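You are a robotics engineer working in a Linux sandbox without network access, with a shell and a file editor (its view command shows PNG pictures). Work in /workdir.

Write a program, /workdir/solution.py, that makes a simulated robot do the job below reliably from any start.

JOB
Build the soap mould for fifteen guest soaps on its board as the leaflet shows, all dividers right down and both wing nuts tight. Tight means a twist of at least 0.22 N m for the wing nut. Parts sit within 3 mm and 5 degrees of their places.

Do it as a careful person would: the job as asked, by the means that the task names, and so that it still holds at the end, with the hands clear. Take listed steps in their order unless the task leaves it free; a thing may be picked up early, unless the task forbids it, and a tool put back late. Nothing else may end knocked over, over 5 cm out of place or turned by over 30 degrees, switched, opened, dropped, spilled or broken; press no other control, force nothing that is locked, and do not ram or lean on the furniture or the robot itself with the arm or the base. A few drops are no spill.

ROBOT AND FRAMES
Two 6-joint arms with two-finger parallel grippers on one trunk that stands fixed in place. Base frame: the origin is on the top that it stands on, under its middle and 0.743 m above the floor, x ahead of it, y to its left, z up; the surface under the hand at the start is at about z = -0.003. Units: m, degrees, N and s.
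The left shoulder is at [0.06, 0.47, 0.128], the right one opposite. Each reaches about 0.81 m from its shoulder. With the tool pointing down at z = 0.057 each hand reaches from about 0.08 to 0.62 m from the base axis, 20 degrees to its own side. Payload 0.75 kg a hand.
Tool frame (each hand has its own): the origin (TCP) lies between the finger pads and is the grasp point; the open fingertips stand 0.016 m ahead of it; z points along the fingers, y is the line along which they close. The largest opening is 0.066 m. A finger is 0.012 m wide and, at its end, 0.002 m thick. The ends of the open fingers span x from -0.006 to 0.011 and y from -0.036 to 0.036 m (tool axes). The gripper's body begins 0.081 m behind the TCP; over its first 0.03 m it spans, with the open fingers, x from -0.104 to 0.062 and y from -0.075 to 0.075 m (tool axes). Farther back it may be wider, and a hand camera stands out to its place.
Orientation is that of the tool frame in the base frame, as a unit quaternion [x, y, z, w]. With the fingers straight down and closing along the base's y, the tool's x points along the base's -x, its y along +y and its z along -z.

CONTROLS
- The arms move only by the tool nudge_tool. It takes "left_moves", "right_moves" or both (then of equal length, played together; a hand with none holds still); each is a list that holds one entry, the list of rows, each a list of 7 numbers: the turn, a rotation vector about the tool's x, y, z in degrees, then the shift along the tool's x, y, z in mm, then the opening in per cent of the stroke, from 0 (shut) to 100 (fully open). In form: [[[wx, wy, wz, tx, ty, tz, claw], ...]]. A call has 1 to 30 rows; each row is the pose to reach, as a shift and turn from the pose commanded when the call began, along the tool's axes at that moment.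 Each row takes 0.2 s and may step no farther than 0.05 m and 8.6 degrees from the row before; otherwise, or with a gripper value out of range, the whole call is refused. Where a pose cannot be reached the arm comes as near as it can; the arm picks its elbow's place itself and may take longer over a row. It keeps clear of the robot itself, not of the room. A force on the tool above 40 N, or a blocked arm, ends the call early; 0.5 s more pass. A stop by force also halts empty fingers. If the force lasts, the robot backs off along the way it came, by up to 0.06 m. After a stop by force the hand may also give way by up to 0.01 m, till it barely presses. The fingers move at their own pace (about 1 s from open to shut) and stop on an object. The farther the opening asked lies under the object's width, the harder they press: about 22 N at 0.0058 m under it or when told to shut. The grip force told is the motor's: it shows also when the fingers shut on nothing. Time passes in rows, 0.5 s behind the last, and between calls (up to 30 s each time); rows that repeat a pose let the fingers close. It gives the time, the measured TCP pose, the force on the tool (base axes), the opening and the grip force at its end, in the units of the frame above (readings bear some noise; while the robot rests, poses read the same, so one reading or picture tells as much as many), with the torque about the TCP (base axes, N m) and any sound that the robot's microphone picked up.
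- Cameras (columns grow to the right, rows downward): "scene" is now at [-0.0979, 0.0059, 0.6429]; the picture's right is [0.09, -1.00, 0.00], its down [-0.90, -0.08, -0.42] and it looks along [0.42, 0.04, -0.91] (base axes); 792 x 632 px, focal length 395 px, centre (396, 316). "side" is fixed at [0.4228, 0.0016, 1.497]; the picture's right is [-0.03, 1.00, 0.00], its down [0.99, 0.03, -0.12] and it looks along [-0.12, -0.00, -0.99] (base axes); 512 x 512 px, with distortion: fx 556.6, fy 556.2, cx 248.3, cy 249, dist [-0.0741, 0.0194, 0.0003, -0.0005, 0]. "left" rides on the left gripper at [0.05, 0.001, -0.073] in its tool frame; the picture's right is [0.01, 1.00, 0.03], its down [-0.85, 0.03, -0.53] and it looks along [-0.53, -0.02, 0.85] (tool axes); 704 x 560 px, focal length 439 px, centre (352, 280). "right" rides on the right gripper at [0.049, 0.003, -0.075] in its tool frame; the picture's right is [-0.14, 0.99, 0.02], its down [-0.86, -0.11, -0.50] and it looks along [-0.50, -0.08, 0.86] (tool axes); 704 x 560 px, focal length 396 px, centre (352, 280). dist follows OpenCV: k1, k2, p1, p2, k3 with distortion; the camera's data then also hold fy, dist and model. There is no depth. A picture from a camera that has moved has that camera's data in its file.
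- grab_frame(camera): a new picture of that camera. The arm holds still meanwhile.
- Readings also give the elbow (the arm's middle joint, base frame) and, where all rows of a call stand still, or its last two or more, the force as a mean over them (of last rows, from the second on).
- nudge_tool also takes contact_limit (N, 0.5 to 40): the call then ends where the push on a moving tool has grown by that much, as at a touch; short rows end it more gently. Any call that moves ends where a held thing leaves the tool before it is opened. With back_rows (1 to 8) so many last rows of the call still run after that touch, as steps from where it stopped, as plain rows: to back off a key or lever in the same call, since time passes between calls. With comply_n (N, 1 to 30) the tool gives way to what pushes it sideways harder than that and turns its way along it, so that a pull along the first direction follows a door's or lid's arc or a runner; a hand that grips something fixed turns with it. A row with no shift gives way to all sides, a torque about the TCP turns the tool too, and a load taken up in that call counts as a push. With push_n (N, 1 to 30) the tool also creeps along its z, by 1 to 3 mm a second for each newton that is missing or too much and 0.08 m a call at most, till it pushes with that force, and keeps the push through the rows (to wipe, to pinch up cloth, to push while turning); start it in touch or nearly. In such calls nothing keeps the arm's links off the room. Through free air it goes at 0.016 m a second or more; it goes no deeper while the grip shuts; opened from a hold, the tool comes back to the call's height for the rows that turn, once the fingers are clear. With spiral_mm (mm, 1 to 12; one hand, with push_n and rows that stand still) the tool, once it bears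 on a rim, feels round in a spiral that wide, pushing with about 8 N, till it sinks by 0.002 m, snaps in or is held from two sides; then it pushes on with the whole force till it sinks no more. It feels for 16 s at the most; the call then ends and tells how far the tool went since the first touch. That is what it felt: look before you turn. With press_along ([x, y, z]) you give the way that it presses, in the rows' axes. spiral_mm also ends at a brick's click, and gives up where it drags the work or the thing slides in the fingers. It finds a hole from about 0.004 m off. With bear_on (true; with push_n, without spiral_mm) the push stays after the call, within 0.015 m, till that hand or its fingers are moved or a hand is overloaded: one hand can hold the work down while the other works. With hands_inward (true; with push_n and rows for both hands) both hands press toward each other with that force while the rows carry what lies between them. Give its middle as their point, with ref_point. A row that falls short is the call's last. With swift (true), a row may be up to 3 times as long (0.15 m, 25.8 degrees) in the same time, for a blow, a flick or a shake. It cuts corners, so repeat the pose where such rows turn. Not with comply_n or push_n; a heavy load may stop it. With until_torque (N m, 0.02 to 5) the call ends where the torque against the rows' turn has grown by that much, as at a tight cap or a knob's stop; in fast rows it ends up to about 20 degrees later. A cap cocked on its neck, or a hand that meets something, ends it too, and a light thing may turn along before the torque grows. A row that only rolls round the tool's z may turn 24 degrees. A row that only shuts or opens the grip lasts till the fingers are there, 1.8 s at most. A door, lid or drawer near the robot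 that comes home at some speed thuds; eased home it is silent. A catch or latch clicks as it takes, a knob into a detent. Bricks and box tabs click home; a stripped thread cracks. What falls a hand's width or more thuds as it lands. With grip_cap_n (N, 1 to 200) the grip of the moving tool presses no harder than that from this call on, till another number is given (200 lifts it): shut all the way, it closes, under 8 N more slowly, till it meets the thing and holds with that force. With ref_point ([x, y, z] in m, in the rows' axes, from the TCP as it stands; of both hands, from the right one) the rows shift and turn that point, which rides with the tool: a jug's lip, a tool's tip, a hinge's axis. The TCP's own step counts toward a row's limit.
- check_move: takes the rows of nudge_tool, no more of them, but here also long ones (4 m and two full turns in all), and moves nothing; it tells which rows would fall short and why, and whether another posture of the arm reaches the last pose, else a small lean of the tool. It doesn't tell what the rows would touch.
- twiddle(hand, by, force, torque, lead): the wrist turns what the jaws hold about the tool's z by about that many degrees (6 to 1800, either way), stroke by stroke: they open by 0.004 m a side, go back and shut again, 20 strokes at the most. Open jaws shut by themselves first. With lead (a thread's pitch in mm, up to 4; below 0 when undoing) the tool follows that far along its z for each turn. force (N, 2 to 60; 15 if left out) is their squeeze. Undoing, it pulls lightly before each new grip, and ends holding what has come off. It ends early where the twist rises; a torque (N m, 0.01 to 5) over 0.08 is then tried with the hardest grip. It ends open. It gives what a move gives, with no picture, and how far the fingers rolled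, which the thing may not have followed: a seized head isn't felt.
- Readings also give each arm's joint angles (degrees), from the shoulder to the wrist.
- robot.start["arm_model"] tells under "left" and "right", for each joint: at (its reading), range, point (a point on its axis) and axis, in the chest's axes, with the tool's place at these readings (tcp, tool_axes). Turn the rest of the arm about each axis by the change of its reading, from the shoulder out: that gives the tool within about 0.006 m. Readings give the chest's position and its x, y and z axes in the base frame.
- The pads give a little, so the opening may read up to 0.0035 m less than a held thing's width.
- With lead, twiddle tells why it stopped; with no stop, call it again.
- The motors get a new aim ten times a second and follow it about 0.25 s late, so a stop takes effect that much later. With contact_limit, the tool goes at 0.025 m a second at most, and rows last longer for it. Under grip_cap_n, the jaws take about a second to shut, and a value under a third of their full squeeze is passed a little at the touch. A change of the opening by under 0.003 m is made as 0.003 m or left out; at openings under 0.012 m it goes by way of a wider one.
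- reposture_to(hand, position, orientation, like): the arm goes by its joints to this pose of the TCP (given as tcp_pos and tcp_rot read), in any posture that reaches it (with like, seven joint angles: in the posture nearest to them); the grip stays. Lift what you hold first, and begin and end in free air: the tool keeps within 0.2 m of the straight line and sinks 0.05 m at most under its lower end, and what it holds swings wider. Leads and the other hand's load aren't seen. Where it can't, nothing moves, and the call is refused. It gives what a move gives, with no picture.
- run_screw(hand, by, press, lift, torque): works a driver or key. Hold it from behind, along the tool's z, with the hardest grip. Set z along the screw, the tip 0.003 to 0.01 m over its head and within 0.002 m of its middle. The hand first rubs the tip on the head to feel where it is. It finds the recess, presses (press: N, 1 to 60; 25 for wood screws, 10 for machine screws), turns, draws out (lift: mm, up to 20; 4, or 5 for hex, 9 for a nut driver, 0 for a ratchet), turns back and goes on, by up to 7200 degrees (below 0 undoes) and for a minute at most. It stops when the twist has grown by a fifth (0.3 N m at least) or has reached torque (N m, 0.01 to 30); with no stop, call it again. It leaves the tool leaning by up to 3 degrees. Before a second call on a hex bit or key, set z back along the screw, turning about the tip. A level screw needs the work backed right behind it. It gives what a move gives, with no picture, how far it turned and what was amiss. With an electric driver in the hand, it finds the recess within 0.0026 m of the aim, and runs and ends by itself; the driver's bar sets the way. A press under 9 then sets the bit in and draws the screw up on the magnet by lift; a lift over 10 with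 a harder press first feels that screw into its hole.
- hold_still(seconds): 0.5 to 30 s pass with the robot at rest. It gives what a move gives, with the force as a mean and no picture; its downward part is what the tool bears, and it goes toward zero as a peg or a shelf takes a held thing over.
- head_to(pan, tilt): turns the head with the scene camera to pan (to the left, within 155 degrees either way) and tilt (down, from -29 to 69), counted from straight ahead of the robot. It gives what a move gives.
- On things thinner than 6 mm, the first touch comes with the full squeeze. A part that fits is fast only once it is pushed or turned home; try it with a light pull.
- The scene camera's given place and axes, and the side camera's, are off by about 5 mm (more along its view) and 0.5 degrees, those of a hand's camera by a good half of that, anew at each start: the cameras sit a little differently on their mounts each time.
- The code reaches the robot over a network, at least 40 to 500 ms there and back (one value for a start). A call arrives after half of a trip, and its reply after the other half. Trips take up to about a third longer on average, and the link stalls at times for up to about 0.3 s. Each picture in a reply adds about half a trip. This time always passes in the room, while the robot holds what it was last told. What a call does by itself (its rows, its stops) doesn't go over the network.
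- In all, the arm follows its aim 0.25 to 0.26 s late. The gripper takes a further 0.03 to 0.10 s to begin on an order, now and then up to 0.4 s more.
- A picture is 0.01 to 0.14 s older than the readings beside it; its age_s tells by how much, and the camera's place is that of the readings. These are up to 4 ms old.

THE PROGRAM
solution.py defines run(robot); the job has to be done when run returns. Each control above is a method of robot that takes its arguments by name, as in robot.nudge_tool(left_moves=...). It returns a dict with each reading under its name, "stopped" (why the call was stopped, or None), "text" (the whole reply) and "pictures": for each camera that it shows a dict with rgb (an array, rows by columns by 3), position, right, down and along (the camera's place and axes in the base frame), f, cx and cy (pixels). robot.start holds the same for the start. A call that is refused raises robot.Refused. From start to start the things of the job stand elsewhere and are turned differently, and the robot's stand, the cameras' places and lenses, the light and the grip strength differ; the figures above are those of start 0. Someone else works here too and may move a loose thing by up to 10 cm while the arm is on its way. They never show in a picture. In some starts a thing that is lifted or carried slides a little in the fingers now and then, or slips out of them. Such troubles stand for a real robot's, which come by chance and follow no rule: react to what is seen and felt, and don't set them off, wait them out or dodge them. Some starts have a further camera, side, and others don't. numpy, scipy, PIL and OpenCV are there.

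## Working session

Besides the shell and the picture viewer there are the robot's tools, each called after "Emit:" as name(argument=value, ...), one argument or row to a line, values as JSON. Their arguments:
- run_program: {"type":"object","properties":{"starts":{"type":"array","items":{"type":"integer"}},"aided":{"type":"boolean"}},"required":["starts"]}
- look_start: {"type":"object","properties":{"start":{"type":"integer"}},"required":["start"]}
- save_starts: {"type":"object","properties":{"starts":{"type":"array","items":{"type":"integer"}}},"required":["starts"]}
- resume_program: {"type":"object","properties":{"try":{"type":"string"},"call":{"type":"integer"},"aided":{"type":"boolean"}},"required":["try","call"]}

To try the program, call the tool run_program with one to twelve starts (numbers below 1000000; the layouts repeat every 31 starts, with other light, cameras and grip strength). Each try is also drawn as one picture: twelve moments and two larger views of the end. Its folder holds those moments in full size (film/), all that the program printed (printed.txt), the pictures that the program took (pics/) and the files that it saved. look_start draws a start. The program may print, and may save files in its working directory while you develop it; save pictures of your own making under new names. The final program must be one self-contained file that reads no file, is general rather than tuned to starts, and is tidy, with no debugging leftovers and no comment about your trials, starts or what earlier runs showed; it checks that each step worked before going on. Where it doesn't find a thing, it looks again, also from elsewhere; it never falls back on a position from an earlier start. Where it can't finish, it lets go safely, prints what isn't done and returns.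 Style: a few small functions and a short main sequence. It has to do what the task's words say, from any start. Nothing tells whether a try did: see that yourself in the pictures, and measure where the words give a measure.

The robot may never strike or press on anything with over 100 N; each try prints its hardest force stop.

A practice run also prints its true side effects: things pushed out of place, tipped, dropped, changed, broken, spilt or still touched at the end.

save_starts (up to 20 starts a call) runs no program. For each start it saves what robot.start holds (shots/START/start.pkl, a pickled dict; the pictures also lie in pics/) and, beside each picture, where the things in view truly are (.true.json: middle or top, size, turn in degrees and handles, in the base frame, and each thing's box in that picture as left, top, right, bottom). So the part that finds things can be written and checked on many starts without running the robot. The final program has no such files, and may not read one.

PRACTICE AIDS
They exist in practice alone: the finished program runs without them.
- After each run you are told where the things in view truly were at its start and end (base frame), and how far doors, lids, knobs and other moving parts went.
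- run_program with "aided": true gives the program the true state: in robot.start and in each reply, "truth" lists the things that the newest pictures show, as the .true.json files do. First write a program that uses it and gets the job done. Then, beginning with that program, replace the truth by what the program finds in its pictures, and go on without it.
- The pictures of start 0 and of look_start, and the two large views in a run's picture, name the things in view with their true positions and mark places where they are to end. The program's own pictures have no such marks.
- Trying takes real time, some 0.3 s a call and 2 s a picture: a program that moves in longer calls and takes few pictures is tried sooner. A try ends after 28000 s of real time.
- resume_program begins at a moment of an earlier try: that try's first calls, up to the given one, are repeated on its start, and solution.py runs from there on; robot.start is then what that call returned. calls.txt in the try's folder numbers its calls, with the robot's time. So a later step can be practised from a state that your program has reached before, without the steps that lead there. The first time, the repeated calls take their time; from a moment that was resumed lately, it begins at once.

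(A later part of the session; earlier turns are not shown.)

```bash
cd /workdir && cat src/g_look.py src/h_plan.py
```

```text
# ---------------------------------------------------------------- looking

WORK_AREA, BACK_OF_TABLE = (np.array([.25, 0, 0]), .68), (np.array([.7, -.45, 0]), .3)  # middle and radius
STOCK = {LONG_WALL: 2, BAR: 2, END_WALL: 2, LONG_DIVIDER: 2, SHORT_DIVIDER: 4, JAR: 2, NUT: 2}


def viewpoints(arm, target, distances, elevations, rolls=(0, 180), aims=(17,)):
    """Postures that show the target aim degrees off the tool's axis, each with its azimuth, elevation and distance."""
    choices = np.array(list(product(range(0, 360, 15), elevations, distances, rolls, aims)), float)
    azimuth, elevation, _, roll, aim = choices.T * DEG
    sight = about(2, azimuth) @ about(1, np.pi / 2 + elevation) @ about(2, roll)
    T = np.tile(np.eye(4), (len(choices), 1, 1))
    T[:, :3, :3] = sight @ about(1, aim)
    T[:, :3, 3] = target - sight[..., 2] * choices[:, 2:3] - T[:, :3, :3] @ arm.mount[:3, 3]
    joints = arm.solve(T)
    reached = np.isfinite(strain(joints)) & (norm((T[:, :3, 3] - arm.shoulder)[:, :2], axis=1) > .18)
    return joints[reached], choices[reached, :3].T


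def find_fixtures(cell, view):
    """Finds the board, which gives the table's height, then the leaflet and the rack with its dividers."""
    poses, _ = Clues(view, []).guesses(BOARD, shift(z=BOARD_HEIGHT), WORK_AREA[0], .4)
    if not len(poses):
        return False
    board = Body(BOARD, poses[0] @ turn(z=0 if poses[0, 1, 0] > 0 else 180))
    if fit([view], [board], [Group([board], board.T, spread(5, 5, 8, 0, 0, 2))], (), (6, 3, 2))[0][0] < .6:
        return False
    cell.board, cell.mould, cell.table = board, [board], board.T[2, 3] - BOARD_HEIGHT * MM
    upright = [pose((0, 0, cell.table))]
    cell.fixtures = [Body(MAST, upright[0])] + [Body(shape, pose([*arm.shoulder[:2], cell.table]))
                                                for shape in (FOOT_PLATE, PEDESTAL) for arm in cell.arms]
    behind = board.T @ shift(0, -230, -BOARD_HEIGHT) @ turn(z=180) @ scatter(300, 110, 5, 30, 1)
    cell.fixtures.append(Body(LEAFLET, Clues(view, cell.things()).rank(LEAFLET, behind, 2)[0][0]))
    rack, share = Clues(view, cell.things()).find(FULL_RACK, upright, *WORK_AREA, tries=12)
    if share < .45:
        return False
    cell.fixtures.append(Body(RACK, rack.T))
    cell.loose = [Body(shape, rack.T @ shift(0, y, RACK_FLOOR)) for shape, y in RACK_SLOTS]
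    return True


def resting(cell, shape, roll):
    """The pose in which a part touches the table when it is rolled about its length."""
    return pose((0, 0, cell.table - apply(turn(x=roll), shape.points)[:, 2].min()), turn(x=roll))


def rests(cell, shape, fallen=False):
    """The ways in which a part stands on the table, or lies there once it has fallen."""
    rolls = (0, 90, 117) if shape is NUT else (0, 90, 180, 270) if fallen else (0,)
    if shape.size[1] < 5 * MM:
        rolls = (0, 90) * fallen
    return [resting(cell, shape, roll) for roll in rolls]


def rest_of(cell, shape, T):
    return max(rests(cell, shape), key=lambda rest: rest[2, :3] @ T[2, :3])


def missing(cell, shape):
    return sum(body.shape is shape for body in cell.things()) < STOCK[shape]


def take_stock(cell, view, shape, ways, near, radius):
    """Adds the parts of a shape that a view shows resting in these ways, unless they are known or have proved false."""
    ghosts = [a for a in cell.letdowns if sum(norm(a.middle - b.middle) < .02 for b in cell.letdowns) > 1]
    while ways and missing(cell, shape):
        body, share = Clues(view, cell.things() + cell.hands() + ghosts).find(shape, ways, near, radius)
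        if len(ways) > 1 and cell.setbacks or share < .75: note('find', share, body and body.middle / MM, body and body.T[:3, 2])
        if share < .75:
            break
        cell.loose.append(body)


def survey(cell):
    """Finds everything on the table with the head's camera."""
    for pan in (0, -15, 15, -30, 30):
        view = cell.overview(pan)
        if find_fixtures(cell, view):
            break
    else:
        raise Trouble('the board or the rack is not to be seen')
    for shape in STOCK:
        take_stock(cell, view, shape, rests(cell, shape), *(BACK_OF_TABLE if shape is JAR else WORK_AREA))


def search(cell, shape):
    """Looks for parts that have gone astray: with the head, then with the hands, beginning where one was last missed."""
    ways, known = rests(cell, shape, fallen=True), len(cell.loose)
    ways += [shift(z=12) @ way for way in ways if shape is not NUT]  # partly on something else
    for pan in (0, 40, -40):
        if missing(cell, shape):
            for arm in cell.arms:
                arm.park()
            take_stock(cell, cell.overview(pan), shape, ways, *WORK_AREA)
    spots = np.array(list(product((.14, .27, .4), np.linspace(-.6, .6, 9), [cell.table])))
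    for spot in spots[np.argsort(norm(spots - ([cell.board] + cell.letdowns)[-1].middle, axis=1))]:
        arm = cell.nearest(spot)
        postures, _ = viewpoints(arm, spot, (.3, .34), (70, 85))
        if missing(cell, shape) and len(postures):
            arm.other.park()
            take_stock(cell, go_and_see(arm, postures, strain(postures)), shape, ways, spot, .15)
    for body in cell.loose[known:]:
        body.astray = True


def fit_mount(arm, views):
    """Finds how the camera sits on the hand from the outline of the fingers, which all its pictures share."""
    light = tones(np.max([view.rgb for view in views], axis=0))[..., 0]
    view, pair = copy(views[0]), fingers(np.eye(4), arm.opening)
    view.T = arm.mount
    dark = light < np.median(light[outline(view, pair)]) + .7
    group = Group([view], arm.mount, spread(2, 2, 3, .15, .15, .15))
    view.rgb = cv2.GaussianBlur(np.float32(np.where(dark[..., None], [30] * 3, [150] * 3)), (0, 0), 1)
    fit([view], pair, [group], (), (30, 16, 8))
    view.rgb = np.mean([view.rgb for view in views], axis=0)
    fit([view], pair, [group], (), (4, 2))
    arm.mount = view.T


def fit_offsets(arm, views, readings):
    """Finds the errors of the joints' readings and of the shoulder's place that explain where the camera was."""
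    def misses(errors):
        cameras = forward(arm.told_shoulder + errors[6:], np.array(readings) + errors[:6]) @ arm.mount
        gaps = [gap(T, view.T) / spread(1, 1, 1.5, .15, .15, .15) for T, view in zip(cameras, views)]
        return np.r_[np.ravel(gaps), errors[:6] / (3 * DEG), errors[6:] / (10 * MM)]
    errors = least_squares(misses, np.zeros(9), loss='soft_l1', f_scale=2).x
    arm.usual_offsets = arm.offsets = errors[:6]
    arm.shoulder = arm.told_shoulder + errors[6:]


def calibrate(arm):
    """Looks at the board from postures far apart to learn where the hand truly is."""
    board, views, readings = arm.cell.board, [], []
    arm.other.park()
    postures, _ = viewpoints(arm, board.T[:3, 3], (.26, .32, .38), (40, 55, 70, 85), (0, 90, 180, 270))
    x, _, z = forward(arm.shoulder, postures)[:, :3, 3].T
    postures = postures[(strain(postures) < .15) & (z > .16) & (x > .16) & (x < board.T[0, 3] + .08)]
    novelty = 1 / (1 + norm(postures - np.median(postures, axis=0), axis=1)) + 99
    for _ in range(14):
        joints = postures[novelty.argmax()]
        novelty = np.minimum(novelty, norm((postures - joints) * [1, 1, 1, .5, 1, .3], axis=1))
        if arm.room(joints) < AMPLE:
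            continue
        arm.travel(joints)
        view = arm.view()
        for T in Clues(view, []).guesses(BOARD, board.T, board.T[:3, 3], .09)[0][:1]:
            view.T = board.T @ turn(z=0 if T[1, 0] > 0 else 180) @ inv(T) @ view.T
        group = Group([view], board.T, spread(10, 10, 20, 4, 4, 3))
        share, count = fit([view], [board], [group], arm.bodies()[:2], (28, 18, 10, 5, 2))
        if share[0] > .7 and count[0] > 150:
            views.append(view)
            readings.append(arm.told_joints)
            fit_offsets(arm, views, readings)
        if len(views) == 7:
            break
    if len(views) < 3:
        raise Trouble(f'the {arm.side} camera does not make out the board')
    fit_mount(arm, views)
    fit_offsets(arm, views, readings)


def levelled(cell, T):
    """A nut's pose without its lean: a lying one may rest on a wing, but the fingers have to close level."""
    rest = rest_of(cell, NUT, T)
    R, pads = T[:3, :3] @ rest[:3, :3].T, shift(z=12)
    return pose((T @ pads)[:3, 3], about(2, np.arctan2(R[1, 0] - R[0, 1], R[0, 0] + R[1, 1])) @ rest[:3, :3]) @ inv(pads)


def best_fit(arm, view, part, poses, least=.6):
    """Fits a loose part to a close view, starting from each of these poses. Tells whether it is there.

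    Of two good fits, the one that explains more edges wins: a wall's grooves tell which way round it is.
    """
    reach, outcomes, nut = max(4, round(3 * MM / view.pixel(part.middle))), [], part.shape is NUT
    freedom = spread(0, 0, 0, .5, 0, 4) if nut else spread(2, 2, 2, 6, 2, 2) * part.astray
    others = screens(part.shape, arm.cell.things(part)) + arm.bodies()[:2]
    best_fit.dbg = []
    for trial in (Body(part.shape, T) for T in poses):
        groups = [Group([trial], pose(trial.middle), spread(3, 3, 2, .3, .3, 4 if nut else 1.5)),
                  Group([trial], trial.T, freedom)]
        (share,), (count,) = fit([view], [trial], groups, others, (reach, 4, 2))
        share -= 2 * norm(trial.middle - part.middle)
        best_fit.dbg.append((share, count, trial.T))
        if share > least and count > (60 if nut else 15):
            outcomes.append((share if nut else share + .3 * np.log(count), trial.T))
    if max(o[0] for o in best_fit.dbg) < least + .15: note('best_fit', max(o[0] for o in best_fit.dbg), least)
    if outcomes:
        _, T = max(outcomes, key=lambda outcome: outcome[0])
        part.T = levelled(arm.cell, T) if nut else T
    return bool(outcomes)


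def nearby(part, along, across, step=1.5):
    """Poses round about a part's own, up to so many millimetres along and across it."""
    level, angle = pose(part.middle, heading(part.T)), step * MM / part.shape.radius / DEG
    return level @ scatter(along, across, step, 3 * angle, angle) @ inv(level) @ part.T


def tumbles(cell, part):
    """For each roll about its length, the poses in which a fallen part may lie here, on the table or propped up."""
    level, slope = pose([*part.middle[:2], 0], heading(part.T)), 16 * MM / part.shape.size[0] / DEG
    for roll in range(0, 360, 15):
        rest = resting(cell, part.shape, roll)
        rest[1, 3] = -apply(rest, part.shape.middle)[1]
        yield np.vstack([nearby(Body(part.shape, level @ shift(z=z) @ turn(y=pitch) @ rest), 24, 24, 3)
                         for z, pitch in ((0, 0), (8, slope), (8, -slope), (16, 0))])


def relocate_nut(arm, view, nut):
    """Finds a nut again close to where it was, standing or lying. Tells whether it is there."""
    clues, ways = Clues(view, arm.bodies()[:2]), rests(arm.cell, NUT)
    ways += [ways[1] @ turn(z=16), ways[1] @ turn(z=-16)]
    guesses = [clues.guesses(NUT, rest, nut.middle, .025)[0] for rest in ways]
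    guesses.append(clues.rank(NUT, nearby(nut, 6, 6), MM / view.pixel(nut.middle))[0])
    around = view.project(nut.middle + rod(0, 0, 36, -5, 10, 40) * MM)[0]
    clutter = sample(np.float32(clues.odd | clues.sharp), around).mean()
    least = .48 + min(.3, .7 * clutter)  # on the bare table, whose colour its sides may mirror, half the outline will do
    return best_fit(arm, view, nut, [nut.T] + [poses[k] for poses in guesses for k in unlike(NUT, poses, 4)], least)


def relocate(arm, view, part):
    """Finds a loose part again close to where it was, and which way round it is. Tells whether it is there."""
    if part.shape is NUT:
        return relocate_nut(arm, view, part)
    clues, pixels = Clues(view, arm.bodies()[:2]), MM / view.pixel(part.middle)
    if part.astray:
        poses = [clues.rank(part.shape, some, 3 * pixels)[0][0] for some in tumbles(arm.cell, part)]
        if not best_fit(arm, view, part, [part.T, *poses], .65) or clearance([part], arm.cell.mould) < -6 * MM:
            return False
        poses = [part.T]
    else:
        poses = [clues.rank(part.shape, nearby(part, 33, 12) @ turn(z=flip), 1.5 * pixels)[0][0] for flip in (0, 180)]
    return best_fit(arm, view, part, [T @ turn(z=flip) for T in poses for flip in (0, 180)])


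def go_and_see(arm, postures, costs):
    """Takes a picture from the cheapest of these postures that is free."""
    for k in np.argsort(costs + arm.cell.whim(len(costs)))[:150]:
        if arm.room(postures[k]) > 20 * MM:
            arm.travel(postures[k], None if arm.load else OPEN)
            return arm.view()
    raise Trouble(f'the {arm.side} hand has no place to look from')


def inspect(cell, part):
    """Looks at a loose part from close by and from its side. Tells whether it is there."""
    arm, distance = cell.nearest(part.middle), .17 + part.shape.size[0] / 4
    arm.other.park()
    arm.offsets = arm.usual_offsets
    postures, (azimuth, elevation, distance) = viewpoints(arm, part.middle, (distance, distance + .04), (55, 70, 85))
    tips = forward(arm.shoulder, postures)[:, :3, 3]
    lengthwise = abs(np.cos(azimuth * DEG) * part.T[0, 0] + np.sin(azimuth * DEG) * part.T[1, 0])
    costs = (strain(postures) + lengthwise * (part.shape is not NUT) + elevation / 60 + 10 * distance
             + 9 * (tips[:, 0] > max(.42, part.middle[0])))
    return relocate(arm, go_and_see(arm, postures, costs), part)


def right_way_up(cell, part):
    """A wall looks the same upside down; if it lies, it has toppled about its length from where it was lost."""
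    lost = [body for body in cell.letdowns if body.shape is part.shape and not body.astray]
    upright = part.T[:3, 0] @ lost[-1].T[:3, 0] if lost and abs(part.T[2, 2]) < .9 else part.T[2, 2]
    if part.astray and part.shape in WALLS and upright < 0:
        part.T = part.T @ pose(2 * part.shape.middle) @ turn(y=180)
    part.astray = False
    return part


def pick_out(cell, place):
    """A loose part for this place, found afresh from close by; first of all one that was dropped or left half in."""
    goal = (cell.board.T @ place.poses[0])[:3, 3]
    for _ in range(4):
        search(cell, place.shape)
        parts = [body for body in cell.loose if body.shape is place.shape]
        if not parts:
            break
        begun = [body for body in parts
                 if body.astray or body.points[:, 2].min() > cell.table + .02 or norm((body.middle - goal)[:2]) < .03]
        part = min(begun or parts, key=lambda body: norm(body.middle - goal) + .15 * (body.tries - body.T[2, 2]))
        if not (part.shape is NUT and part.tries > 2) and inspect(cell, part):
            return right_way_up(cell, part)
        note('LETDOWN', part.middle / MM)
        cell.loose.remove(part)
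        cell.letdowns.append(part)
        cell.setbacks += 1
    cell.letdowns.clear()
    raise Trouble(f'no {place.name} is to be found')


# ---------------------------------------------------------------- choosing grasps

TIP, PADS, BACK, LIFT = shift(3.85, 0, 17.2), shift(2, 0, 9), shift(z=-50), shift(z=65)
SPARE = 14  # mm by which the fingers open wider than a part

# An arm, its grasp, the opening that this gives, where the part goes, and how much wider the fingers open to take it.
Step = namedtuple('Step', 'arm grasp width T spare', defaults=[SPARE])


class Grasps:
    """Ways to hold a part: the tool's pose in its frame, the least and most opening (mm) and what speaks against it."""

    def __init__(self, ways):
        self.poses, self.widths, self.costs = map(np.array, zip(*ways))

    def apart(self):
        """Which pairs of grasps leave room between the two hands, also while one of them draws back."""
        solids = [np.vstack([apply(finger.T, corners) for finger in fingers(np.eye(4), 40)]) for corners in FINGER.corners]
        ways = unit(np.array([way for way in product((-2, -1, 0, 1, 2), repeat=3) if 2 in np.abs(way)], float))
        extents = [spots_of(self.poses, np.r_[corners, apply(BACK, corners)]) @ ways.T for corners in solids + HAND.corners]
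        lows, highs = (np.float32([extreme(extent, axis=1) for extent in extents]) for extreme in (np.min, np.max))
        return np.array([(low[:, None, None] - highs).max(3).min((0, 1)) > 13 * MM for low in np.swapaxes(lows, 0, 1)])


def grasps_across(shape):
    """The ways to hold a long part across its thickness or its height."""
    length = shape.size[0] / MM
    spots = range(-40, 41, 10) if length < 150 else (-76, -60, *range(-44, 45, 11), 60, 76)
    for roll in (0, 90, 180, 270):
        width, height = shape.size[[2, 1] if roll % 180 else [1, 2]] / MM
        depth = 10.5 if shape is BAR and not roll else min(22, height - .5)
        feet = 9 if shape is BAR and roll % 180 else 0  # a bar is thinner between its feet
        middle, width = pose(shape.middle) @ shift(z=feet / 2), width - feet
        for x, tilt, flip in product(spots[1:-1] if feet else spots, range(-60, 61, 15), (0, 180)):
            tip = shift(x, 0, height / 2 - depth + 5 * abs(np.sin(tilt * DEG))) @ turn(y=180 + tilt) @ turn(z=flip)
            cost = (tilt / 45) ** 2 + (x * np.prod(shape.size) / 4e-3) ** 2 + abs(x) / 100
            yield middle @ turn(x=roll) @ tip @ inv(TIP), (width - 2.2, width + 2), cost


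def ends(part, T):
    """How far, in mm and in its axes, the part's two lower ends are from where they would be at T."""
    points = np.outer([-.5, .5], part.shape.size * [1, 0, 0])
    return (apply(inv(T) @ part.T, points) - points) / MM


class Place:
    """Where a part belongs on the board, and over how many millimetres it slides into that place."""

    def __init__(self, name, shape, T, slide, flips=(0,)):
        self.name, self.shape, self.slide = name, shape, slide
        self.poses = [T @ turn(z=flip) for flip in flips]

    def guides(self, part, goal):
        """Whether the part already stands well in the guides that lead to this goal."""
        off = ends(part, goal)
        return abs(off[:, :2]).max() < 7 and off[:, 2].max() < max(self.slide - 9, self.slide / 2)


def effort(arm, tools, above=LIFT):
    """How awkward it is to take or leave a part with the tool at these poses; infinite if the hand meets the table."""
    costs = np.max([strain(arm.solve(T)) for T in (tools, tools @ BACK, above @ tools)], axis=0)
    lowest = (tools[..., 2, :3] @ np.vstack(HAND.corners).T).min(-1) + tools[..., 2, 3]
    return np.where((lowest > arm.cell.table + 8 * MM) & (tools[..., 2, 2] < -.45), costs, np.inf)


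def access(arm, part, grasps, T, above=LIFT, spare=SPARE, others=None):
    """What each grasp costs with the part at T and above it; infinite where the hand, opened by spare mm, can't be.

    The arms' thin foot plates count as table, on which the fingertips may come to rest.
    """
    sunk = arm.cell.table - apply(T, part.shape.points)[:, 2].min()
    tools = pose((0, 0, sunk * (sunk > -3.5 * MM))) @ T @ grasps.poses
    joints, costs = arm.solve(tools), effort(arm, tools, above)
    others = [body for body in others or arm.cell.things(part) if body.shape is not FOOT_PLATE]
    for k in np.flatnonzero(np.isfinite(costs)):
        bodies = arm.bodies(joints[k], min(OPEN, grasps.widths[k, 1] + spare))
        bodies.append(Body(HAND, tools[k] @ BACK))
        room = min(clearance(bodies[:2], others), clearance(bodies[2:], others) - 6 * MM) / MM
        costs[k] += 2 / (1 + room) if room > 0 and arm.allowed(joints[k]) else np.inf
    return costs + arm.cell.whim(len(costs)) / 3


def picking(cell, part, grasps):
    """What each grasp of a loose part costs each arm, and the spare opening.

    At a pinch the fingers open less, or even wedge loose things aside.
    """
    for spare, others in ((SPARE, None), (4, None), (4, cell.mould + cell.fixtures)):
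        picks = np.array([access(arm, part, grasps, part.T, LIFT, spare, others) for arm in cell.arms])
        if (picks + grasps.costs).min() < 15:
            break
    return picks, spare


def meetings(cell, shape, grasps):
    """Poses above the board at which a part can change hands, and what it costs each arm to hold it there by each grasp.

    The fingers may not point upward, and the wrist stays in front of the head's mast.
    """
    cube = Rotation.create_group('O').as_matrix()
    turns = np.vstack([cube, about(2, np.pi / 4) @ cube, about(1, np.pi / 4) @ cube])
    spots = np.array([pose((.26, y, .22), R) @ pose(-shape.middle) for y in (-.08, 0, .08) for R in turns])
    tools, tipped = spots[:, None] @ grasps.poses, (1 - spots[:, None, 2, 2]) / 2
    holds = np.array([strain(arm.solve(tools)) + strain(arm.solve(tools @ BACK)) + tipped for arm in cell.arms]) / 2
    holds[:, (tools[..., 2, 2] > .1) | ((tools @ BACK)[..., 0, 3] - HAND_LENGTH * tools[..., 0, 2] < .065)] = np.inf
    return spots, holds


def plan(cell, part, place):
    """The steps that bring a part to its place, from hand to hand if need be."""
    grasps, hover = Grasps(grasps_across(part.shape)), shift(z=place.slide + 20)
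    begun = [T for T in cell.board.T @ place.poses if place.guides(part, T)]
    goals = begun or cell.board.T @ place.poses
    picks, spare = picking(cell, part, grasps)
    puts = np.array([[access(arm, part, grasps, T, hover, 4) for T in goals] for arm in cell.arms])
    askew = ((grasps.poses @ PADS)[:, 0, 3] / (9 * MM)) ** 2 * (part.shape in DIVIDERS)  # they have to be pressed in
    stages = [puts.min(1) + grasps.costs + askew]  # the cost of holding the part so, with 0, 1, 2 changes of hands ahead
    if (picks + stages[0]).min() > 4 and not begun:
        (spots, holds), apart = meetings(cell, part.shape, grasps), np.where(grasps.apart(), 0, np.inf)
        while len(stages) < 2 + np.isinf(picks + stages).all():
            changing = [[giver + (apart + taker + stages[-1][1 - a]).min(1) for giver, taker in zip(holds[a], holds[1 - a])]
                        for a in (0, 1)]
            stages.append(np.min(changing, axis=1) + grasps.costs + 1)
    totals = picks + stages
    if np.isinf(totals.min()):
        raise Trouble(f'no hand can bring the {place.name} to its place')
    changes, a, k = np.unravel_index(totals.argmin(), totals.shape)
    steps = []
    for stage in stages[:changes][::-1]:
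        costs = holds[a][:, k, None] + holds[1 - a] + stage[1 - a] + apart[k]
        spot, then = np.unravel_index(costs.argmin(), costs.shape)
        steps.append(Step(cell.arms[a], grasps.poses[k], grasps.widths[k], spots[spot], spare))
        a, k, spare = 1 - a, then, SPARE
    plan.cost = totals.min()
    return steps + [Step(cell.arms[a], grasps.poses[k], grasps.widths[k], goals[puts[a, :, k].argmin()], spare)]


PLACES = ([Place('long wall', LONG_WALL, turn(z=side) @ shift(y=-66), 22) for side in (0, 180)]
          + [Place('end wall', END_WALL, turn(z=side) @ shift(y=-112), 45) for side in (90, 270)]
          + [Place('long divider', LONG_DIVIDER, shift(y=y), 45, (0, 180)) for y in LANES]
          + [Place('short divider', SHORT_DIVIDER, shift(x=x) @ turn(z=90), 52, (0, 180)) for x in CROSSINGS[::-1]]
          + [Place('clamp bar', BAR, shift(x, 0, 36) @ turn(z=90), 28, (0, 180)) for x in STUDS]
          + [Place('wing nut', NUT, shift(x, 0, 63) @ turn(z=90), 10, (0, 180)) for x in STUDS])
```

```bash
cd /workdir && cat src/i_move.py
```

```text
# ---------------------------------------------------------------- taking and fitting parts

def still_there(arm, part):
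    """Takes a last look at a loose part from just above it."""
    before = part.T
    if part.shape is not NUT:
        return best_fit(arm, arm.view(), part, [shift(*step) @ before for step in 4 * np.r_[np.eye(4, 3), -np.eye(3)]])
    found = relocate_nut(arm, arm.view(), part)
    if part.T[2, 2] > .9 and part.T[:3, 0] @ before[:3, 0] < 0:
        part.T = part.T @ turn(z=180)
    return found and norm(gap(before, part.T)[3:]) < 20 * DEG


def take(part, step):
    """Grips a part that lies there or that the other hand holds."""
    arm, grasp, width, _, spare = step
    giver = arm.other
    arm.travel(arm.solve(part.T @ grasp @ BACK), OPEN)
    if giver.load is part:
        regrip(giver, arm.view())
    elif not still_there(arm, part):
        raise Trouble('the part is no longer where it was')
    under = part.points[:, 2].min() - min(finger.points[:, 2].min() for finger in fingers(part.T @ grasp, 0))
    tool = pose((0, 0, max(0, under - 1.5 * MM) * (giver.load is not part))) @ part.T @ grasp
    arm.line(tool @ shift(z=-28), claw=min(OPEN, width[1] + spare))
    arm.creep(tool)
    arm.set_claw(0)
    if not width[0] < arm.opening < width[1]:
        raise Trouble('the fingers did not close on the part %.1f' % arm.opening)
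    arm.load, arm.grip = part, inv(arm.T) @ part.T
    arm.grip[1, 3] -= (arm.grip @ grasp @ PADS)[1, 3]
    if giver.load is part:
        let_go(giver, 16)


def pick_up(part, step, lift=True):
    step.arm.other.park()
    take(part, step)
    if lift:
        step.arm.line(LIFT @ step.arm.T, .012)


def held(arm):
    if not arm.load:
        raise Trouble('the part is no longer in the hand')
    return arm.load


def hand_over(giving, taking):
    part = held(giving.arm)
    giving.arm.travel(giving.arm.solve(giving.T @ giving.grasp))
    take(part, taking)


def let_go(arm, spare):
    arm.load = None
    arm.set_claw(min(OPEN, arm.opening + spare))
    arm.line(arm.T @ BACK, .012)


def looseness(part):
    """How far a held part may be off its supposed place in the fingers."""
    return spread(2, 1, 2, 3, 2, 3) if part.shape is NUT else spread(3, 1, 3, 1, 3, 1)


def slips(arm, view):
    """Guesses at the pose of the held part: as it was, or slid and turned in the fingers by more and more."""
    part, pads, clues = arm.load, arm.T @ PADS, Clues(view, arm.cell.hands())
    yield part.T
    if part.shape is NUT:
        for angle, z in product((0, -12, 12), (-3, -6, 2)):
            yield pads @ shift(z=z) @ turn(y=angle) @ inv(pads) @ part.T
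        return
    for step in (1.5, 3.75):
        slides = np.array([shift(step * x, 0, step * z) for x, z in product(range(-10, 11), range(-7, 11))])
        turns = [turn(y=step * angle) for angle in np.arange(-10, 10.1, MM / part.shape.radius / DEG)]
        poses = pads @ (slides[:, None] @ turns).reshape(-1, 4, 4) @ inv(pads) @ part.T
        yield clues.rank(part.shape, poses, 1.3 * step * MM / view.pixel(part.middle))[0][0]


def regrip(arm, view):
    """Finds out from a picture how the part sits in the fingers, even if it has slid."""
    part, others, outcomes = arm.load, arm.cell.things(arm.load) + arm.cell.hands(), []
    for trial in (Body(part.shape, T) for T in slips(arm, view)):
        share, _ = fit([view], [trial], [Group([trial], arm.T @ PADS, looseness(part))], others, (8, 4, 2))
        outcomes.append((share[0] - .01 * len(outcomes), trial.T))
        share, T = max(outcomes, key=lambda outcome: outcome[0])
        if len(outcomes) > 1 and share > (.75 if part.shape is NUT else .65):
            break
    g = sh(gap(np.eye(4), inv(arm.T @ PADS) @ T @ inv(part.T) @ arm.T @ PADS)); regrip.dbg = share, g
    if abs(g).max() > 5 or share < .6: note('regrip', [o[0] for o in outcomes], g)
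    if share < .45:
        raise Trouble('the part is not seen in the fingers')
    part.T, arm.grip = T, inv(arm.T) @ T


def watch(arm, T, shape):
    """Brings the free hand's camera to where it has a part at T in full sight, from the side and above."""
    distances = .17 + shape.size[0] / 5 + np.array([0, .04, .08])
    postures, (azimuth, elevation, distance) = viewpoints(arm, T[:3, 3], distances, elevations=(25, 35, 45),
                                                          rolls=(0, 150, 180, 210), aims=(14, 22, 30))
    aside = np.arcsin(np.clip(abs(np.cos(azimuth * DEG) * T[0, 1] + np.sin(azimuth * DEG) * T[1, 1]), 0, 1)) / DEG
    tools, lens = forward(arm.shoulder, postures), View(arm.cell.first[arm.side], arm.mount)
    sight = cv2.distanceTransform(np.uint8(np.pad(~outline(lens, fingers(np.eye(4), OPEN)), 1)), cv2.DIST_L2, 3)
    corners = apply(T, box(-.5, .5, 0, 0, -.02, .025) * [shape.size[0], 0, 1])
    hidden = (sample(sight, lens.project(spots_of(inv(tools), corners))[0]) < 20).mean(1)
    costs = strain(postures) + abs(aside - 55) / 40 + abs(elevation - 35) / 30 + 8 * hidden + 10 * distance
    return go_and_see(arm, postures, costs + 9 * (tools[:, 0, 3] > .42))


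def play(cell):
    """Supposes the fitted parts to be just in their places, and gives the groups by which a fit finds their play."""
    parts = cell.mould[1:]
    for part, place in zip(parts, PLACES):
        part.T = cell.board.T @ place.poses[0]
    return [Group([part], part.T, spread(.4, .4, .1, .2, .05, 2 if part.shape is BAR else .1)) for part in parts]


def gauge(arm, side):
    """Fits this hand's camera and the view from the side to the mould, and the held part to both pictures."""
    cell, part, own = arm.cell, arm.load, arm.view()
    hands, views, fitted = cell.hands(), [own, side], play(cell)
    cameras = [Group([own, part], arm.T, spread(1.5, 1.5, 1.5, .2, .2, .2)),
               Group([side], part.T, spread(2, 2, 2, .3, .3, .3))]
    fit(views[-1:], cell.mould, cameras[-1:], hands + [part], (8, 3))
    arm.seen_at(own)
    regrip(arm, own if part.shape is NUT else side)
    groups = [Group([part], arm.T @ TIP, looseness(part)), *cameras, *fitted]
    gauge.dbg = fit(views, [part] + cell.mould, groups, hands, (10, 5, 2))[0]
    for hand, view in zip((arm, arm.other), views):
        hand.seen_at(view)
    arm.grip = inv(arm.T) @ part.T


def sink(arm, millimetres):
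    """The turn of the shoulder that lowers the hand by so much."""
    return np.array([0, millimetres * MM / norm((arm.T[:3, 3] - arm.shoulder)[:2]), 0, 0, 0, 0])


def align(arm, entry):
    """Holds the part just above where lowering the arm from the shoulder takes it to the entry pose."""
    goal = arm.solve(entry @ inv(arm.grip)) - sink(arm, 7)
    levers = np.array([HAND_LENGTH, HAND_LENGTH, arm.load.shape.size[0] / 2])
    for k in range(12):
        if abs(arm.joints - goal).max() > DEG or ends(arm.load, entry)[:, 2].min() < 3:
            arm.drive([goal - sink(arm, 4), goal])
        *moved, now = forward(arm.shoulder, arm.joints + 1e-4 * np.eye(7, 6)[[1, 3, 4, 5, 6]]) @ arm.grip
        slopes = np.array([gap(now, T) / 1e-4 for T in moved]).T
        change = np.linalg.solve(slopes[[0, 1, 2, 5]], gap(now, entry)[[0, 1, 2, 5]])[1:]
        off = abs(change) * levers > (.18 + .025 * k) * MM
        if not off.any():
            break
        arm.dither(arm.joints + np.r_[0, 0, 0, change * off], np.r_[0, 0, 0, off])


def ease(arm, goal, swing):
    """Goes to these joint angles while the wrist wiggles the hand every way, by swing degrees."""
    ways = np.sign((goal - arm.joints).round(5)) * [1, 1, 1, 0, 0, 0]
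    wiggle = swing * DEG * np.sin(np.outer([*range(14), 0, 0], [0, 0, 0, 1.57, 1.05, 2.3]))
    path = [*np.linspace(arm.joints, goal, 10), *[goal] * 6]
    arm.send([arm.command(joints, ways) + aside for joints, aside in zip(path, wiggle)])


def enter(arm, mouth):
    """Sets both ends of the held part a few millimetres into their guides. Tells whether the cameras see them in."""
    align(arm, seat(arm.cell, arm.load.shape, mouth))
    gauge(arm, arm.other.view())
    entry = seat(arm.cell, arm.load.shape, mouth)
    align(arm, entry)
    arm.drive(np.linspace(arm.joints, arm.joints + sink(arm, ends(arm.load, entry)[:, 2].mean() + 5), 6)[1:])
    for swing in (.5, .8, 0):
        gauge(arm, arm.other.view())
        e = ends(arm.load, entry)
        if e[:, 2].max() > -2: push_home.L.append('no' if swing else 'NO' + fmt([e[0, 0], e[:, 1], e[:, 2]]))
        if e[:, 2].max() < -2:
            return True
        if swing:
            ease(arm, arm.solve(entry @ shift(np.clip(e[0, 2] - e[1, 2], -3, 3) / 2, 0, -6) @ inv(arm.grip)), swing)
    return False


def push_home(arm, goal):
    """Presses the part down its guides in stages, a wall along their outer side, as far as it goes.

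    A divider fits tightly, so the command runs ahead by as much as the arm has given way.
    At a hitch the part is relieved and shaken straight; a divider is steered back toward its slots.
    """
    part, hitches, relaxed, grip, divider = arm.load, 0, arm.lead, arm.grip, arm.load.shape in DIVIDERS
    aside, enough = -2.5 * (part.shape in WALLS), 2.5 if part.shape is NUT else .3 if divider else .9
    height = ends(part, goal)[:, 2].mean()
    while height > enough + .5 * min(hitches, 3) and hitches < 6 and abs(ends(part, arm.T @ grip)).max() < 12:
        target = arm.solve(goal @ shift(0, aside, height - 11 if height > 9 else -5) @ inv(arm.grip))
        ease(arm, target, .3 + .1 * hitches)
        arm.lead = arm.lead + .8 * (target - arm.joints) * divider
        gauge(arm, arm.other.view())
        before, (_, astray, height) = height, ends(part, goal).mean(0)
        hitch = height > before - 2
        hitches += hitch
        push_home.L.append('%.0f/%.0f' % (height, arm.read('force')[2]) + fmt(ends(part, goal).mean(0)[:2]) * int(height > before - 2))
        beside = divider and hitch and height > 9 and abs(astray) > 1.2
        if divider:
            aside = hitch * np.clip(aside - astray * beside, -5, 5)
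        if beside or height > enough and arm.read('force')[2] > (15 if hitch else 24):
            arm.lead = relaxed
            ease(arm, arm.solve(goal @ shift(0, aside * divider, height + 1.5) @ inv(arm.grip)), .6)


def leave(arm, part, goal):
    """Lets go of a part in its place, and makes sure that it stays right down."""
    cell, arm.load, arm.lead = arm.cell, None, np.zeros(6)
    arm.drive([arm.joints])
    let_go(arm, 8)
    view, outcomes = arm.other.view(), []
    for trial in (Body(part.shape, goal), Body(part.shape, part.T)):
        groups = [Group([trial], trial.T, spread(.5, .5, 3, .2, 1, 5 if part.shape is NUT else .3)),
                  Group([view], goal, spread(1, 1, 1, .1, .1, .1))]
        outcomes.append((fit([view], [trial] + cell.mould, groups, cell.hands(), (6, 3, 2))[0][0], trial.T))
    share, part.T = max(outcomes, key=lambda outcome: outcome[0])
    note('LEFT', *push_home.L, share, ends(part, goal)[:, 2])
    proud = 6 if part.shape is NUT else min(2.2, .6 + .4 * part.tries) if part.shape in DIVIDERS else 2.2
    if share < .5 or ends(part, goal)[:, 2].max() > proud:
        raise Trouble('the part has not stayed down in its place')
    cell.loose.remove(part)
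    cell.mould.append(part)
    part.T = goal


def insert(arm, place, goal):
    """Fits the held part into its place while the other hand's camera watches."""
    part, above = held(arm), shift(z=place.slide)
    arm.other.park()
    push_home.L = []
    if not place.guides(part, goal):
        arm.travel(arm.solve(shift(z=20) @ above @ goal @ inv(arm.grip)))
    gauge(arm, watch(arm.other, above @ goal, part.shape))
    for _ in range(4):
        if place.guides(part, goal) or enter(arm, above @ goal):
            with suppress(Trouble):
                push_home(arm, goal)
            if place.guides(part, goal):
                return leave(arm, part, goal)
            arm.lead = np.zeros(6)
        arm.line(shift(z=10 - ends(held(arm), above @ goal)[:, 2].min()) @ arm.T, .005)
    raise Trouble(f'the {place.name} does not go in')


def seat(cell, shape, goal):
    """A part's place, shifted by as much as the parts that guide its ends are off theirs."""
    hosts = {END_WALL: (LONG_WALL, 59), LONG_DIVIDER: (END_WALL, 108), SHORT_DIVIDER: (LONG_DIVIDER, 19.5)}
    if shape not in hosts:
        return goal
    (host, span), misses = hosts[shape], []
    places = [cell.board.T @ T for place in PLACES if place.shape is host for T in place.poses]
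    for end in apply(goal, np.array([[-span, 0, 0], [span, 0, 0]]) * MM):
        body = min((b for b in cell.mould if b.shape is host), key=lambda b: norm(b.middle - end))
        proper = min(places, key=lambda T: norm(T - body.T))
        misses.append(np.clip((apply(body.T @ inv(proper), end) - end) @ goal[:3, :3] / MM, -1.3, 1.3))
    x, y, _ = np.mean(misses, axis=0)
    return goal @ shift(x, y) @ turn(z=(misses[1][1] - misses[0][1]) / max(2 * span, 110) / DEG)
```

```bash
cd /workdir && cat src/j_nuts.py src/k_main.py; cat dev/foot.py dev/m0.py dev/mres.sh
```

```text
# ---------------------------------------------------------------- the wing nuts

THREAD = 6  # mm that a nut has to be screwed down
TIGHT = .3  # N m, safely over what is asked


def pinches(tilts):
    """The ways to hold a nut by the tips of its wings, with the tool so many degrees off its axis."""
    for tilt, flip in product(tilts, (90, 270)):
        pads = shift(z=14) @ turn(x=180 + tilt) @ turn(z=flip)
        yield pads @ (shift(-2.5, 0, -10) if tilt else shift(z=-6.5)), (30, 38), abs(tilt) / 60


def grabs():
    """The ways to get hold of a lying nut anyhow, just to move it: along its axis, by its wings or askew."""
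    for bearing, lean, flip in product(range(0, 360, 15), (15, 40), (0, 180)):
        pads = shift(z=12) @ turn(x=-90) @ turn(z=bearing) @ turn(y=180 + lean) @ turn(z=flip)
        cost = 2 * abs(np.sin(2 * bearing * DEG)) + (lean - 20) / 20 * (1 + 2 * abs(np.sin(bearing * DEG))) + 1
        yield pads @ shift(z=6) @ inv(TIP), (7, 38), cost


def free_spots(cell, part, rest):
    """Poses, turned every way, in which the part would rest on the table well clear of everything and of the shoulders."""
    spots = [shift(x, y) for x in range(120, 401, 40) for y in range(-400, 401, 40) if np.hypot(x - 60, abs(y) - 470) > 280]
    poses = [spot @ turn(z=yaw) @ rest for spot in spots for yaw in range(0, 360, 30)]
    return np.reshape([T for T in poses if clearance([Body(part.shape, T)], cell.things(part)) > 25 * MM], (-1, 4, 4))


def best_move(cell, part, grasps, spots, takers, lean=0):
    """The easiest step that takes a part to one of these spots, to be let go there at a lean; None if there is none.

    One of the takers, each an arm with its grasps and a further cost, has to get at the part there.
    """
    least, move, leaning = np.inf, None, spots @ turn(x=lean)
    far = 4 * norm(spots[:, :3, 3] - part.middle, axis=1)
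    onward = np.min([effort(taker, spots[:, None] @ ways.poses).min(1) + cost for taker, ways, cost in takers], axis=0)
    for arm in cell.arms:
        grazing = 1 + (part.T @ grasps.poses @ arm.mount)[:, 2, 2]
        picks = access(arm, part, grasps, part.T) + grasps.costs + 4 * grazing ** 2
        free = np.isfinite(picks)
        rough = (effort(arm, leaning[:, None] @ grasps.poses[free]) + picks[free]).min(1, initial=np.inf) + onward + far
        for k in np.argsort(rough):
            if rough[k] + .3 < least:
                totals = picks + access(arm, part, grasps, leaning[k]) + far[k]
                totals += min(access(taker, part, ways, spots[k]).min() + cost for taker, ways, cost in takers)
                best = totals.argmin()
                if totals[best] < least:
                    least, move = totals[best], Step(arm, grasps.poses[best], grasps.widths[best], leaning[k])
    best_move.dbg = least
    return move


def plan_nut(cell, nut, place):
    """The nut's next step: on to its stud if it stands ready, else to stand ready, else to lie handier.

    A lying nut is taken steeply and set down leaning, so that it drops on to its base.
    """
    goals, from_above, sideways = cell.board.T @ place.poses, Grasps(pinches([0])), Grasps(pinches([-75]))
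    arm = cell.nearest(goals[0, :3, 3])
    picks = access(arm, nut, from_above, nut.T)
    if picks.min() < 3:
        grasp = from_above.poses[picks.argmin()]
        return [Step(arm, grasp, from_above.widths[0], goals[abs(arm.solve(goals @ grasp)[:, 5]).argmin()])]
    standing, lying = (free_spots(cell, nut, rest) for rest in rests(cell, NUT)[:2])
    takers = [(arm, from_above, 0), (arm.other, from_above, .5)]
    move = (best_move(cell, nut, Grasps(pinches(range(-45, 46, 15))), standing, takers[:1]) if nut.T[2, 2] > .9 else
            best_move(cell, nut, sideways, standing, takers, 20)
            or best_move(cell, nut, sideways, standing, takers, 30)
            or best_move(cell, nut, Grasps(grabs()), lying, [(taker, sideways, 0) for taker in cell.arms]))
    if not move:
        raise Trouble('no hand can get at the wing nut')
    return [move]


def put_down(arm, T):
    """Sets the held part on the table, or drops it from as low as the fingers allow."""
    part, tool = arm.load, T @ inv(arm.grip)
    lowest = min(body.points[:, 2].min() for body in [Body(part.shape, T), *fingers(tool, arm.opening + 16)])
    tool = pose((0, 0, arm.cell.table - MM - lowest)) @ tool
    arm.travel(arm.solve(shift(z=30) @ tool))
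    arm.creep(tool)
    let_go(arm, 16)


def lay_aside(arm):
    """Sets the held part on a free spot of the table, whichever way up the grip allows."""
    cell, part = arm.cell, arm.load
    grasps = Grasps([(inv(arm.grip), (0, arm.opening), 0)])
    spots = np.vstack([free_spots(cell, part, rest) for rest in rests(cell, part.shape, fallen=True)])
    costs = effort(arm, spots @ grasps.poses[0]) - spots[:, 2, 2]
    for k in np.argsort(costs)[:np.isfinite(costs).sum()]:
        if access(arm, part, grasps, spots[k])[0] < 9:
            return put_down(arm, spots[k])
    raise Trouble('there is no room to set the part down')


def over_stud(arm, T, height, roll):
    """Joint angles that point the fingers down along a stud, their tips so many millimetres above the bar."""
    joints = np.r_[arm.solve(T @ shift(z=height - THREAD) @ turn(y=180) @ pose((0, 0, -TIP[2, 3])))[:5], roll * DEG]
    return arm.solve(forward(arm.shoulder, joints) @ shift(x=-2))


def twist(arm):
    """The torque against the hand's clockwise roll."""
    return -arm.told_pose[:3, 2] @ arm.read('moment')


def find_hand(arm, T):
    """Corrects where the empty hand is from what its camera shows of the mould around T."""
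    view, mould = arm.view(), arm.cell.mould
    groups = [Group([view], T, spread(2, 2, 3, .3, .3, .3)), *play(arm.cell)]
    fit([view], [body for body in mould if body.shape is not NUT], groups, arm.cell.hands(), (16, 8, 4, 2))
    arm.seen_at(view)


def stroke(arm, T, height, roll, idle):
    """Grips the nut by its hub and turns it by half a turn, pressing lightly. Tells whether it has become tight.

    The wrist's own friction shows in the torque; idle gathers readings of it.
    """
    way_back = (5, arm.joints[5] / DEG), (5, roll - 8), (0, roll)
    arm.drive([over_stud(arm, T, height + lift, angle) for lift, angle in way_back])
    felt, turned, lacking = [twist(arm)], 0, 0
    idle.append(felt[0])
    arm.set_claw(0)
    if not 5 < arm.opening < 38:
        raise Trouble('the fingers did not close on the wing nut')
    while turned < 180 and np.mean(felt[-2:]) < TIGHT + np.median(idle):
        turned = min(180, turned + np.clip(100 * lacking, 7, 30))
        arm.send([arm.command(over_stud(arm, T, height - .7, roll + turned), np.array([0, 1, 0, 0, 0, 1]))])
        felt.append(twist(arm))
        lacking = TIGHT + np.median(idle) - felt[-1]
    if len(idle) in (1, 37) or max(felt) > .2: note('stroke', len(idle) // 4 + 1, np.median(idle), arm.opening, (inv(T) @ arm.T)[:3, 3] / MM + [0, 0, THREAD - 17.2], felt if max(felt) > .2 else '')
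    tight = np.mean(felt[-2:]) >= TIGHT + np.median(idle)
    idle.extend(felt[1:4])
    arm.send([arm.command(arm.joints)])
    arm.set_claw(50)
    return tight


def tighten(cell, place):
    """Screws a nut down its stud, stroke by stroke, until the wrist feels that it is tight."""
    T = cell.board.T @ place.poses[0]
    arm, idle = cell.nearest(T[:3, 3]), []
    roll = np.clip(arm.solve(T @ turn(y=180))[5] / DEG % 180 - 180, -155, -15)
    arm.other.park()
    arm.travel(over_stud(arm, T, 50, roll + 90), OPEN)
    for height in (30, 12):
        arm.line(forward(arm.shoulder, over_stud(arm, T, height, roll + 90)), .005)
        find_hand(arm, T)
    for count in range(24):
        if stroke(arm, T, max(7, 10 - count / 2), roll, idle):
            return arm.line(arm.T @ BACK, .012)
    raise Trouble('the wing nut does not get tight')


# ---------------------------------------------------------------- the job

def withdraw(cell):
    """Takes both hands, the empty one first, out of whatever they were at and to their rest."""
    for arm in sorted(cell.arms, key=lambda arm: bool(arm.load)):
        if arm.sent is not None:
            if not arm.load and arm.claw < OPEN:
                arm.set_claw(min(OPEN, arm.opening + 10))
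            room = arm.room(arm.joints)
            if room < 20 * MM:
                backward = not arm.load and arm.room(arm.solve(arm.T @ BACK)) > room
                arm.line(arm.T @ BACK if backward else LIFT @ arm.T, .012)
        arm.park()


def insist(cell, tries, action, *arguments):
    """Does something; after any trouble it backs off and tries again."""
    for attempt in range(1, tries + 1):
        try:
            if attempt > 1:
                withdraw(cell)
            return action(*arguments)
        except Trouble as trouble:
            note('TROUBLE', action.__name__, attempt, str(trouble)[:90])
            if attempt == tries:
                raise
            print(f'Trying again: {trouble}.')
            cell.setbacks += 1


def empty_hands(cell):
    for arm in cell.arms:
        if arm.load:
            arm.other.park()
            lay_aside(arm)


def hemmed_in(cell, part, grasps):
    """Whether the long walls, once they stand on the board, would keep the fingers from a loose part."""
    others = cell.mould + [Body(place.shape, cell.board.T @ place.poses[0]) for place in PLACES[:2]]
    return clearance([part], cell.mould) < AMPLE and all(
        (access(arm, part, grasps, part.T, spare=24, others=others) + grasps.costs).min() > 4 for arm in cell.arms)


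def make_room(cell, part):
    """Moves a part that lies too near the board to a free spot."""
    empty_hands(cell)
    grasps = Grasps(grabs() if part.shape is NUT else grasps_across(part.shape))
    if not hemmed_in(cell, part, grasps):
        return
    if not inspect(cell, part):
        raise Trouble('the part beside the board is not there')
    plain = Grasps((grasp, width, cost) for grasp, width, cost in zip(grasps.poses, grasps.widths, grasps.costs)
                   if cost < 1.1 and (part.T @ grasp)[2, 2] < -.5)
    spots = free_spots(cell, part, rest_of(cell, part.shape, part.T))
    move = best_move(cell, part, plain, spots, [(arm, plain, 0) for arm in cell.arms])
    note('ROOM', move and (move.arm.side, move.T[:3, 3] / MM))
    if move:
        pick_up(part, move)
        put_down(move.arm, move.T)


def fetch(cell, place):
    """Brings a part into this place; a nut is set on the table until it stands ready for the hand that puts it on."""
    empty_hands(cell)
    for _ in range(5):
        part = pick_out(cell, place)
        part.tries += 1
        steps = (plan_nut if part.shape is NUT else plan)(cell, part, place)
        note('PLAN', place.name, [(a.side, (g @ TIP)[0, 3].round(3), round(np.arccos(-g[2, 2]) / DEG)) for a, g, *_ in steps], steps[0].spare, steps[-1].T[:3, 3] / MM if part.shape is NUT else '')
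        pick_up(part, steps[0], not place.guides(part, steps[-1].T))
        for giving, taking in zip(steps, steps[1:]):
            insist(cell, 3, hand_over, giving, taking)
        arm, T = steps[-1].arm, steps[-1].T
        if T[2, 3] > cell.board.T[2, 3] - MM:
            return insist(cell, 3, insert, arm, place, T)
        put_down(arm, T)
        part.tries = 0
    raise Trouble(f'the {place.name} does not stand up')


def build(cell):
    """Does the job in the leaflet's order, and yields each place once it is done."""
    insist(cell, 2, withdraw, cell)
    survey(cell)
    for arm in cell.arms:
        insist(cell, 3, calibrate, arm)
    for part in cell.loose:
        if part.shape not in (*DIVIDERS, JAR):
            with suppress(Trouble):
                insist(cell, 2, make_room, cell, part)
    for place in PLACES:
        insist(cell, 10, fetch, cell, place)
        if place.shape is NUT:
            insist(cell, 4, tighten, cell, place)
        cell.setbacks = 0
        cell.picture('scene'); note('DONE', place.name)
        yield place


def run(robot):
    cell, done = Cell(robot), []
    try:
        done.extend(build(cell))
    except Trouble as trouble:
        print(f'Given up: {trouble}.')
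    try:
        insist(cell, 3, empty_hands, cell)
        insist(cell, 3, withdraw, cell)
    except Trouble as trouble:
        print(f'The hands are not clear: {trouble}.')
    undone = [place.name for place in PLACES if place not in done]
    print('Not done: ' + ', '.join(undone) if undone else 'The mould is built and both wing nuts are tight.')

# ---- dev
import pickle, time, traceback
np.set_printoptions(precision=2, suppress=True, linewidth=220)
NOTES = open('notes.txt', 'w', buffering=1)
def fmt(x):
    if isinstance(x, (list, tuple, np.ndarray)): return '[' + ' '.join(map(fmt, x)) + ']'
    if isinstance(x, (float, np.floating)): return ('%.2f' % x if abs(x) < 1 else '%.1f' % x).replace('0.', '.', int(abs(x) < 1))
    return str(x)
def note(*a): print('%d:' % LOG.n, *map(fmt, a), file=NOTES)
def sh(g): return np.r_[g[:3] / MM, g[3:] / DEG].round(2)
class Log:
    def __init__(s, robot):
        s.r = robot; s.start = robot.start; s.Refused = robot.Refused; s.log = []; s.n = 0; s.truth = robot.start.get('truth')
        s.add('start', {}, robot.start)
    def add(s, name, kw, r):
        d = dict(r); d['pictures'] = {k: {a: b for a, b in v.items() if a != 'rgb'} for k, v in r['pictures'].items()}
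        s.log.append(dict(name=name, kw=kw, r=d))
    def __getattr__(s, name):
        def f(**kw):
            for e in s.log[::-1]:
                if e['name'] != 'grab_frame': break
                e['after'] = state()
            r = getattr(s.r, name)(**kw); s.add(name, kw, r); s.n += 1
            if name == 'grab_frame': s.truth = r.get('truth'); s.log[-1]['state'] = state()
            if r.get('stopped'): note('STOPPED', r['stopped'])
            return r
        return f
SHAPES = {k: v for k, v in list(globals().items()) if isinstance(v, Shape)}
def name_of(b): return next(k for k, v in SHAPES.items() if v is b.shape)
def state():
    c = CELL
    d = dict(table=c.table, **{k: [(name_of(b), b.T.copy()) for b in getattr(c, k)] for k in ('mould', 'loose', 'fixtures')})
    d['arms'] = [{k: (c.loose.index(v) if v in c.loose else None) if k == 'load' else copy(v) for k, v in vars(a).items() if k != 'cell'} for a in c.arms]
    return d
_init = Cell.__init__
def init(self, robot):
    global CELL
    CELL = self; _init(self, robot)
Cell.__init__ = init
_drive = Arm.drive
def drive(self, path, *a, **k):
    b = self.told_joints
    _drive(self, path, *a, **k)
    LOG.log[-1]['drive'] = dict(side=self.side, before=b, path=np.array(path) - self.offsets, sent=self.sent, after=self.told_joints, k=k)
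Arm.drive = drive
_run = globals().get('run')
def run(robot):
    global LOG
    LOG = Log(robot); t = time.time()
    try: globals().get('main', _run)(LOG)
    except Exception: note(traceback.format_exc()[-500:]); print(traceback.format_exc().splitlines()[-1])
    finally:
        LOG.log[-1]['end'] = state(); note('wall', round(time.time() - t), 'cpu', round(time.process_time()), 'clock', CELL.reading['clock'])
        pickle.dump(LOG.log, open('log.pkl', 'wb'))
def resume(robot):
    import base64, zlib
    first, last, st, n = pickle.loads(zlib.decompress(base64.b64decode(STATE)))
    robot.start = first; robot.n = n; robot.log = [dict(name='start', r=first)] + [dict(name='none', r=dict(last, pictures={}))] * n
    c = Cell(robot); c.first = {k: dict(v, rgb=np.zeros((560, 704, 3), np.uint8)) for k, v in c.first.items()}; c.reading = last; c.table = st['table']
    for k in ('mould', 'loose', 'fixtures'): setattr(c, k, [Body(SHAPES[a], T) for a, T in st[k]])
    c.board = c.mould[0]
    for a, d in zip(c.arms, st['arms']):
        vars(a).update(d); a.load = None if d['load'] is None else c.loose[d['load']]
    return c

#!/bin/bash
# mres.sh COUNT "42_1 94 after" "42_10 249 after" ...
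cd /workdir/dev; c=$1; shift; echo "STATES = []" > states.py
for a in "$@"; do python3 res.py $a; cat state.py >> states.py; echo "STATES.append(STATE)" >> states.py; done
cat >> states.py <<EOT
COUNT = $c
_resume = resume
def resume(robot):
    global STATE
    import base64, zlib
    STATE = min(STATES, key=lambda s: sum(norm(np.subtract(pickle.loads(zlib.decompress(base64.b64decode(s)))[1][k], robot.r.hold_still(seconds=.5)[k])) for k in ('left_tcp_pos', 'right_tcp_pos')))
    return _resume(robot)
EOT
cd ..; ./build.sh dev/states.py dev/mr.py
```

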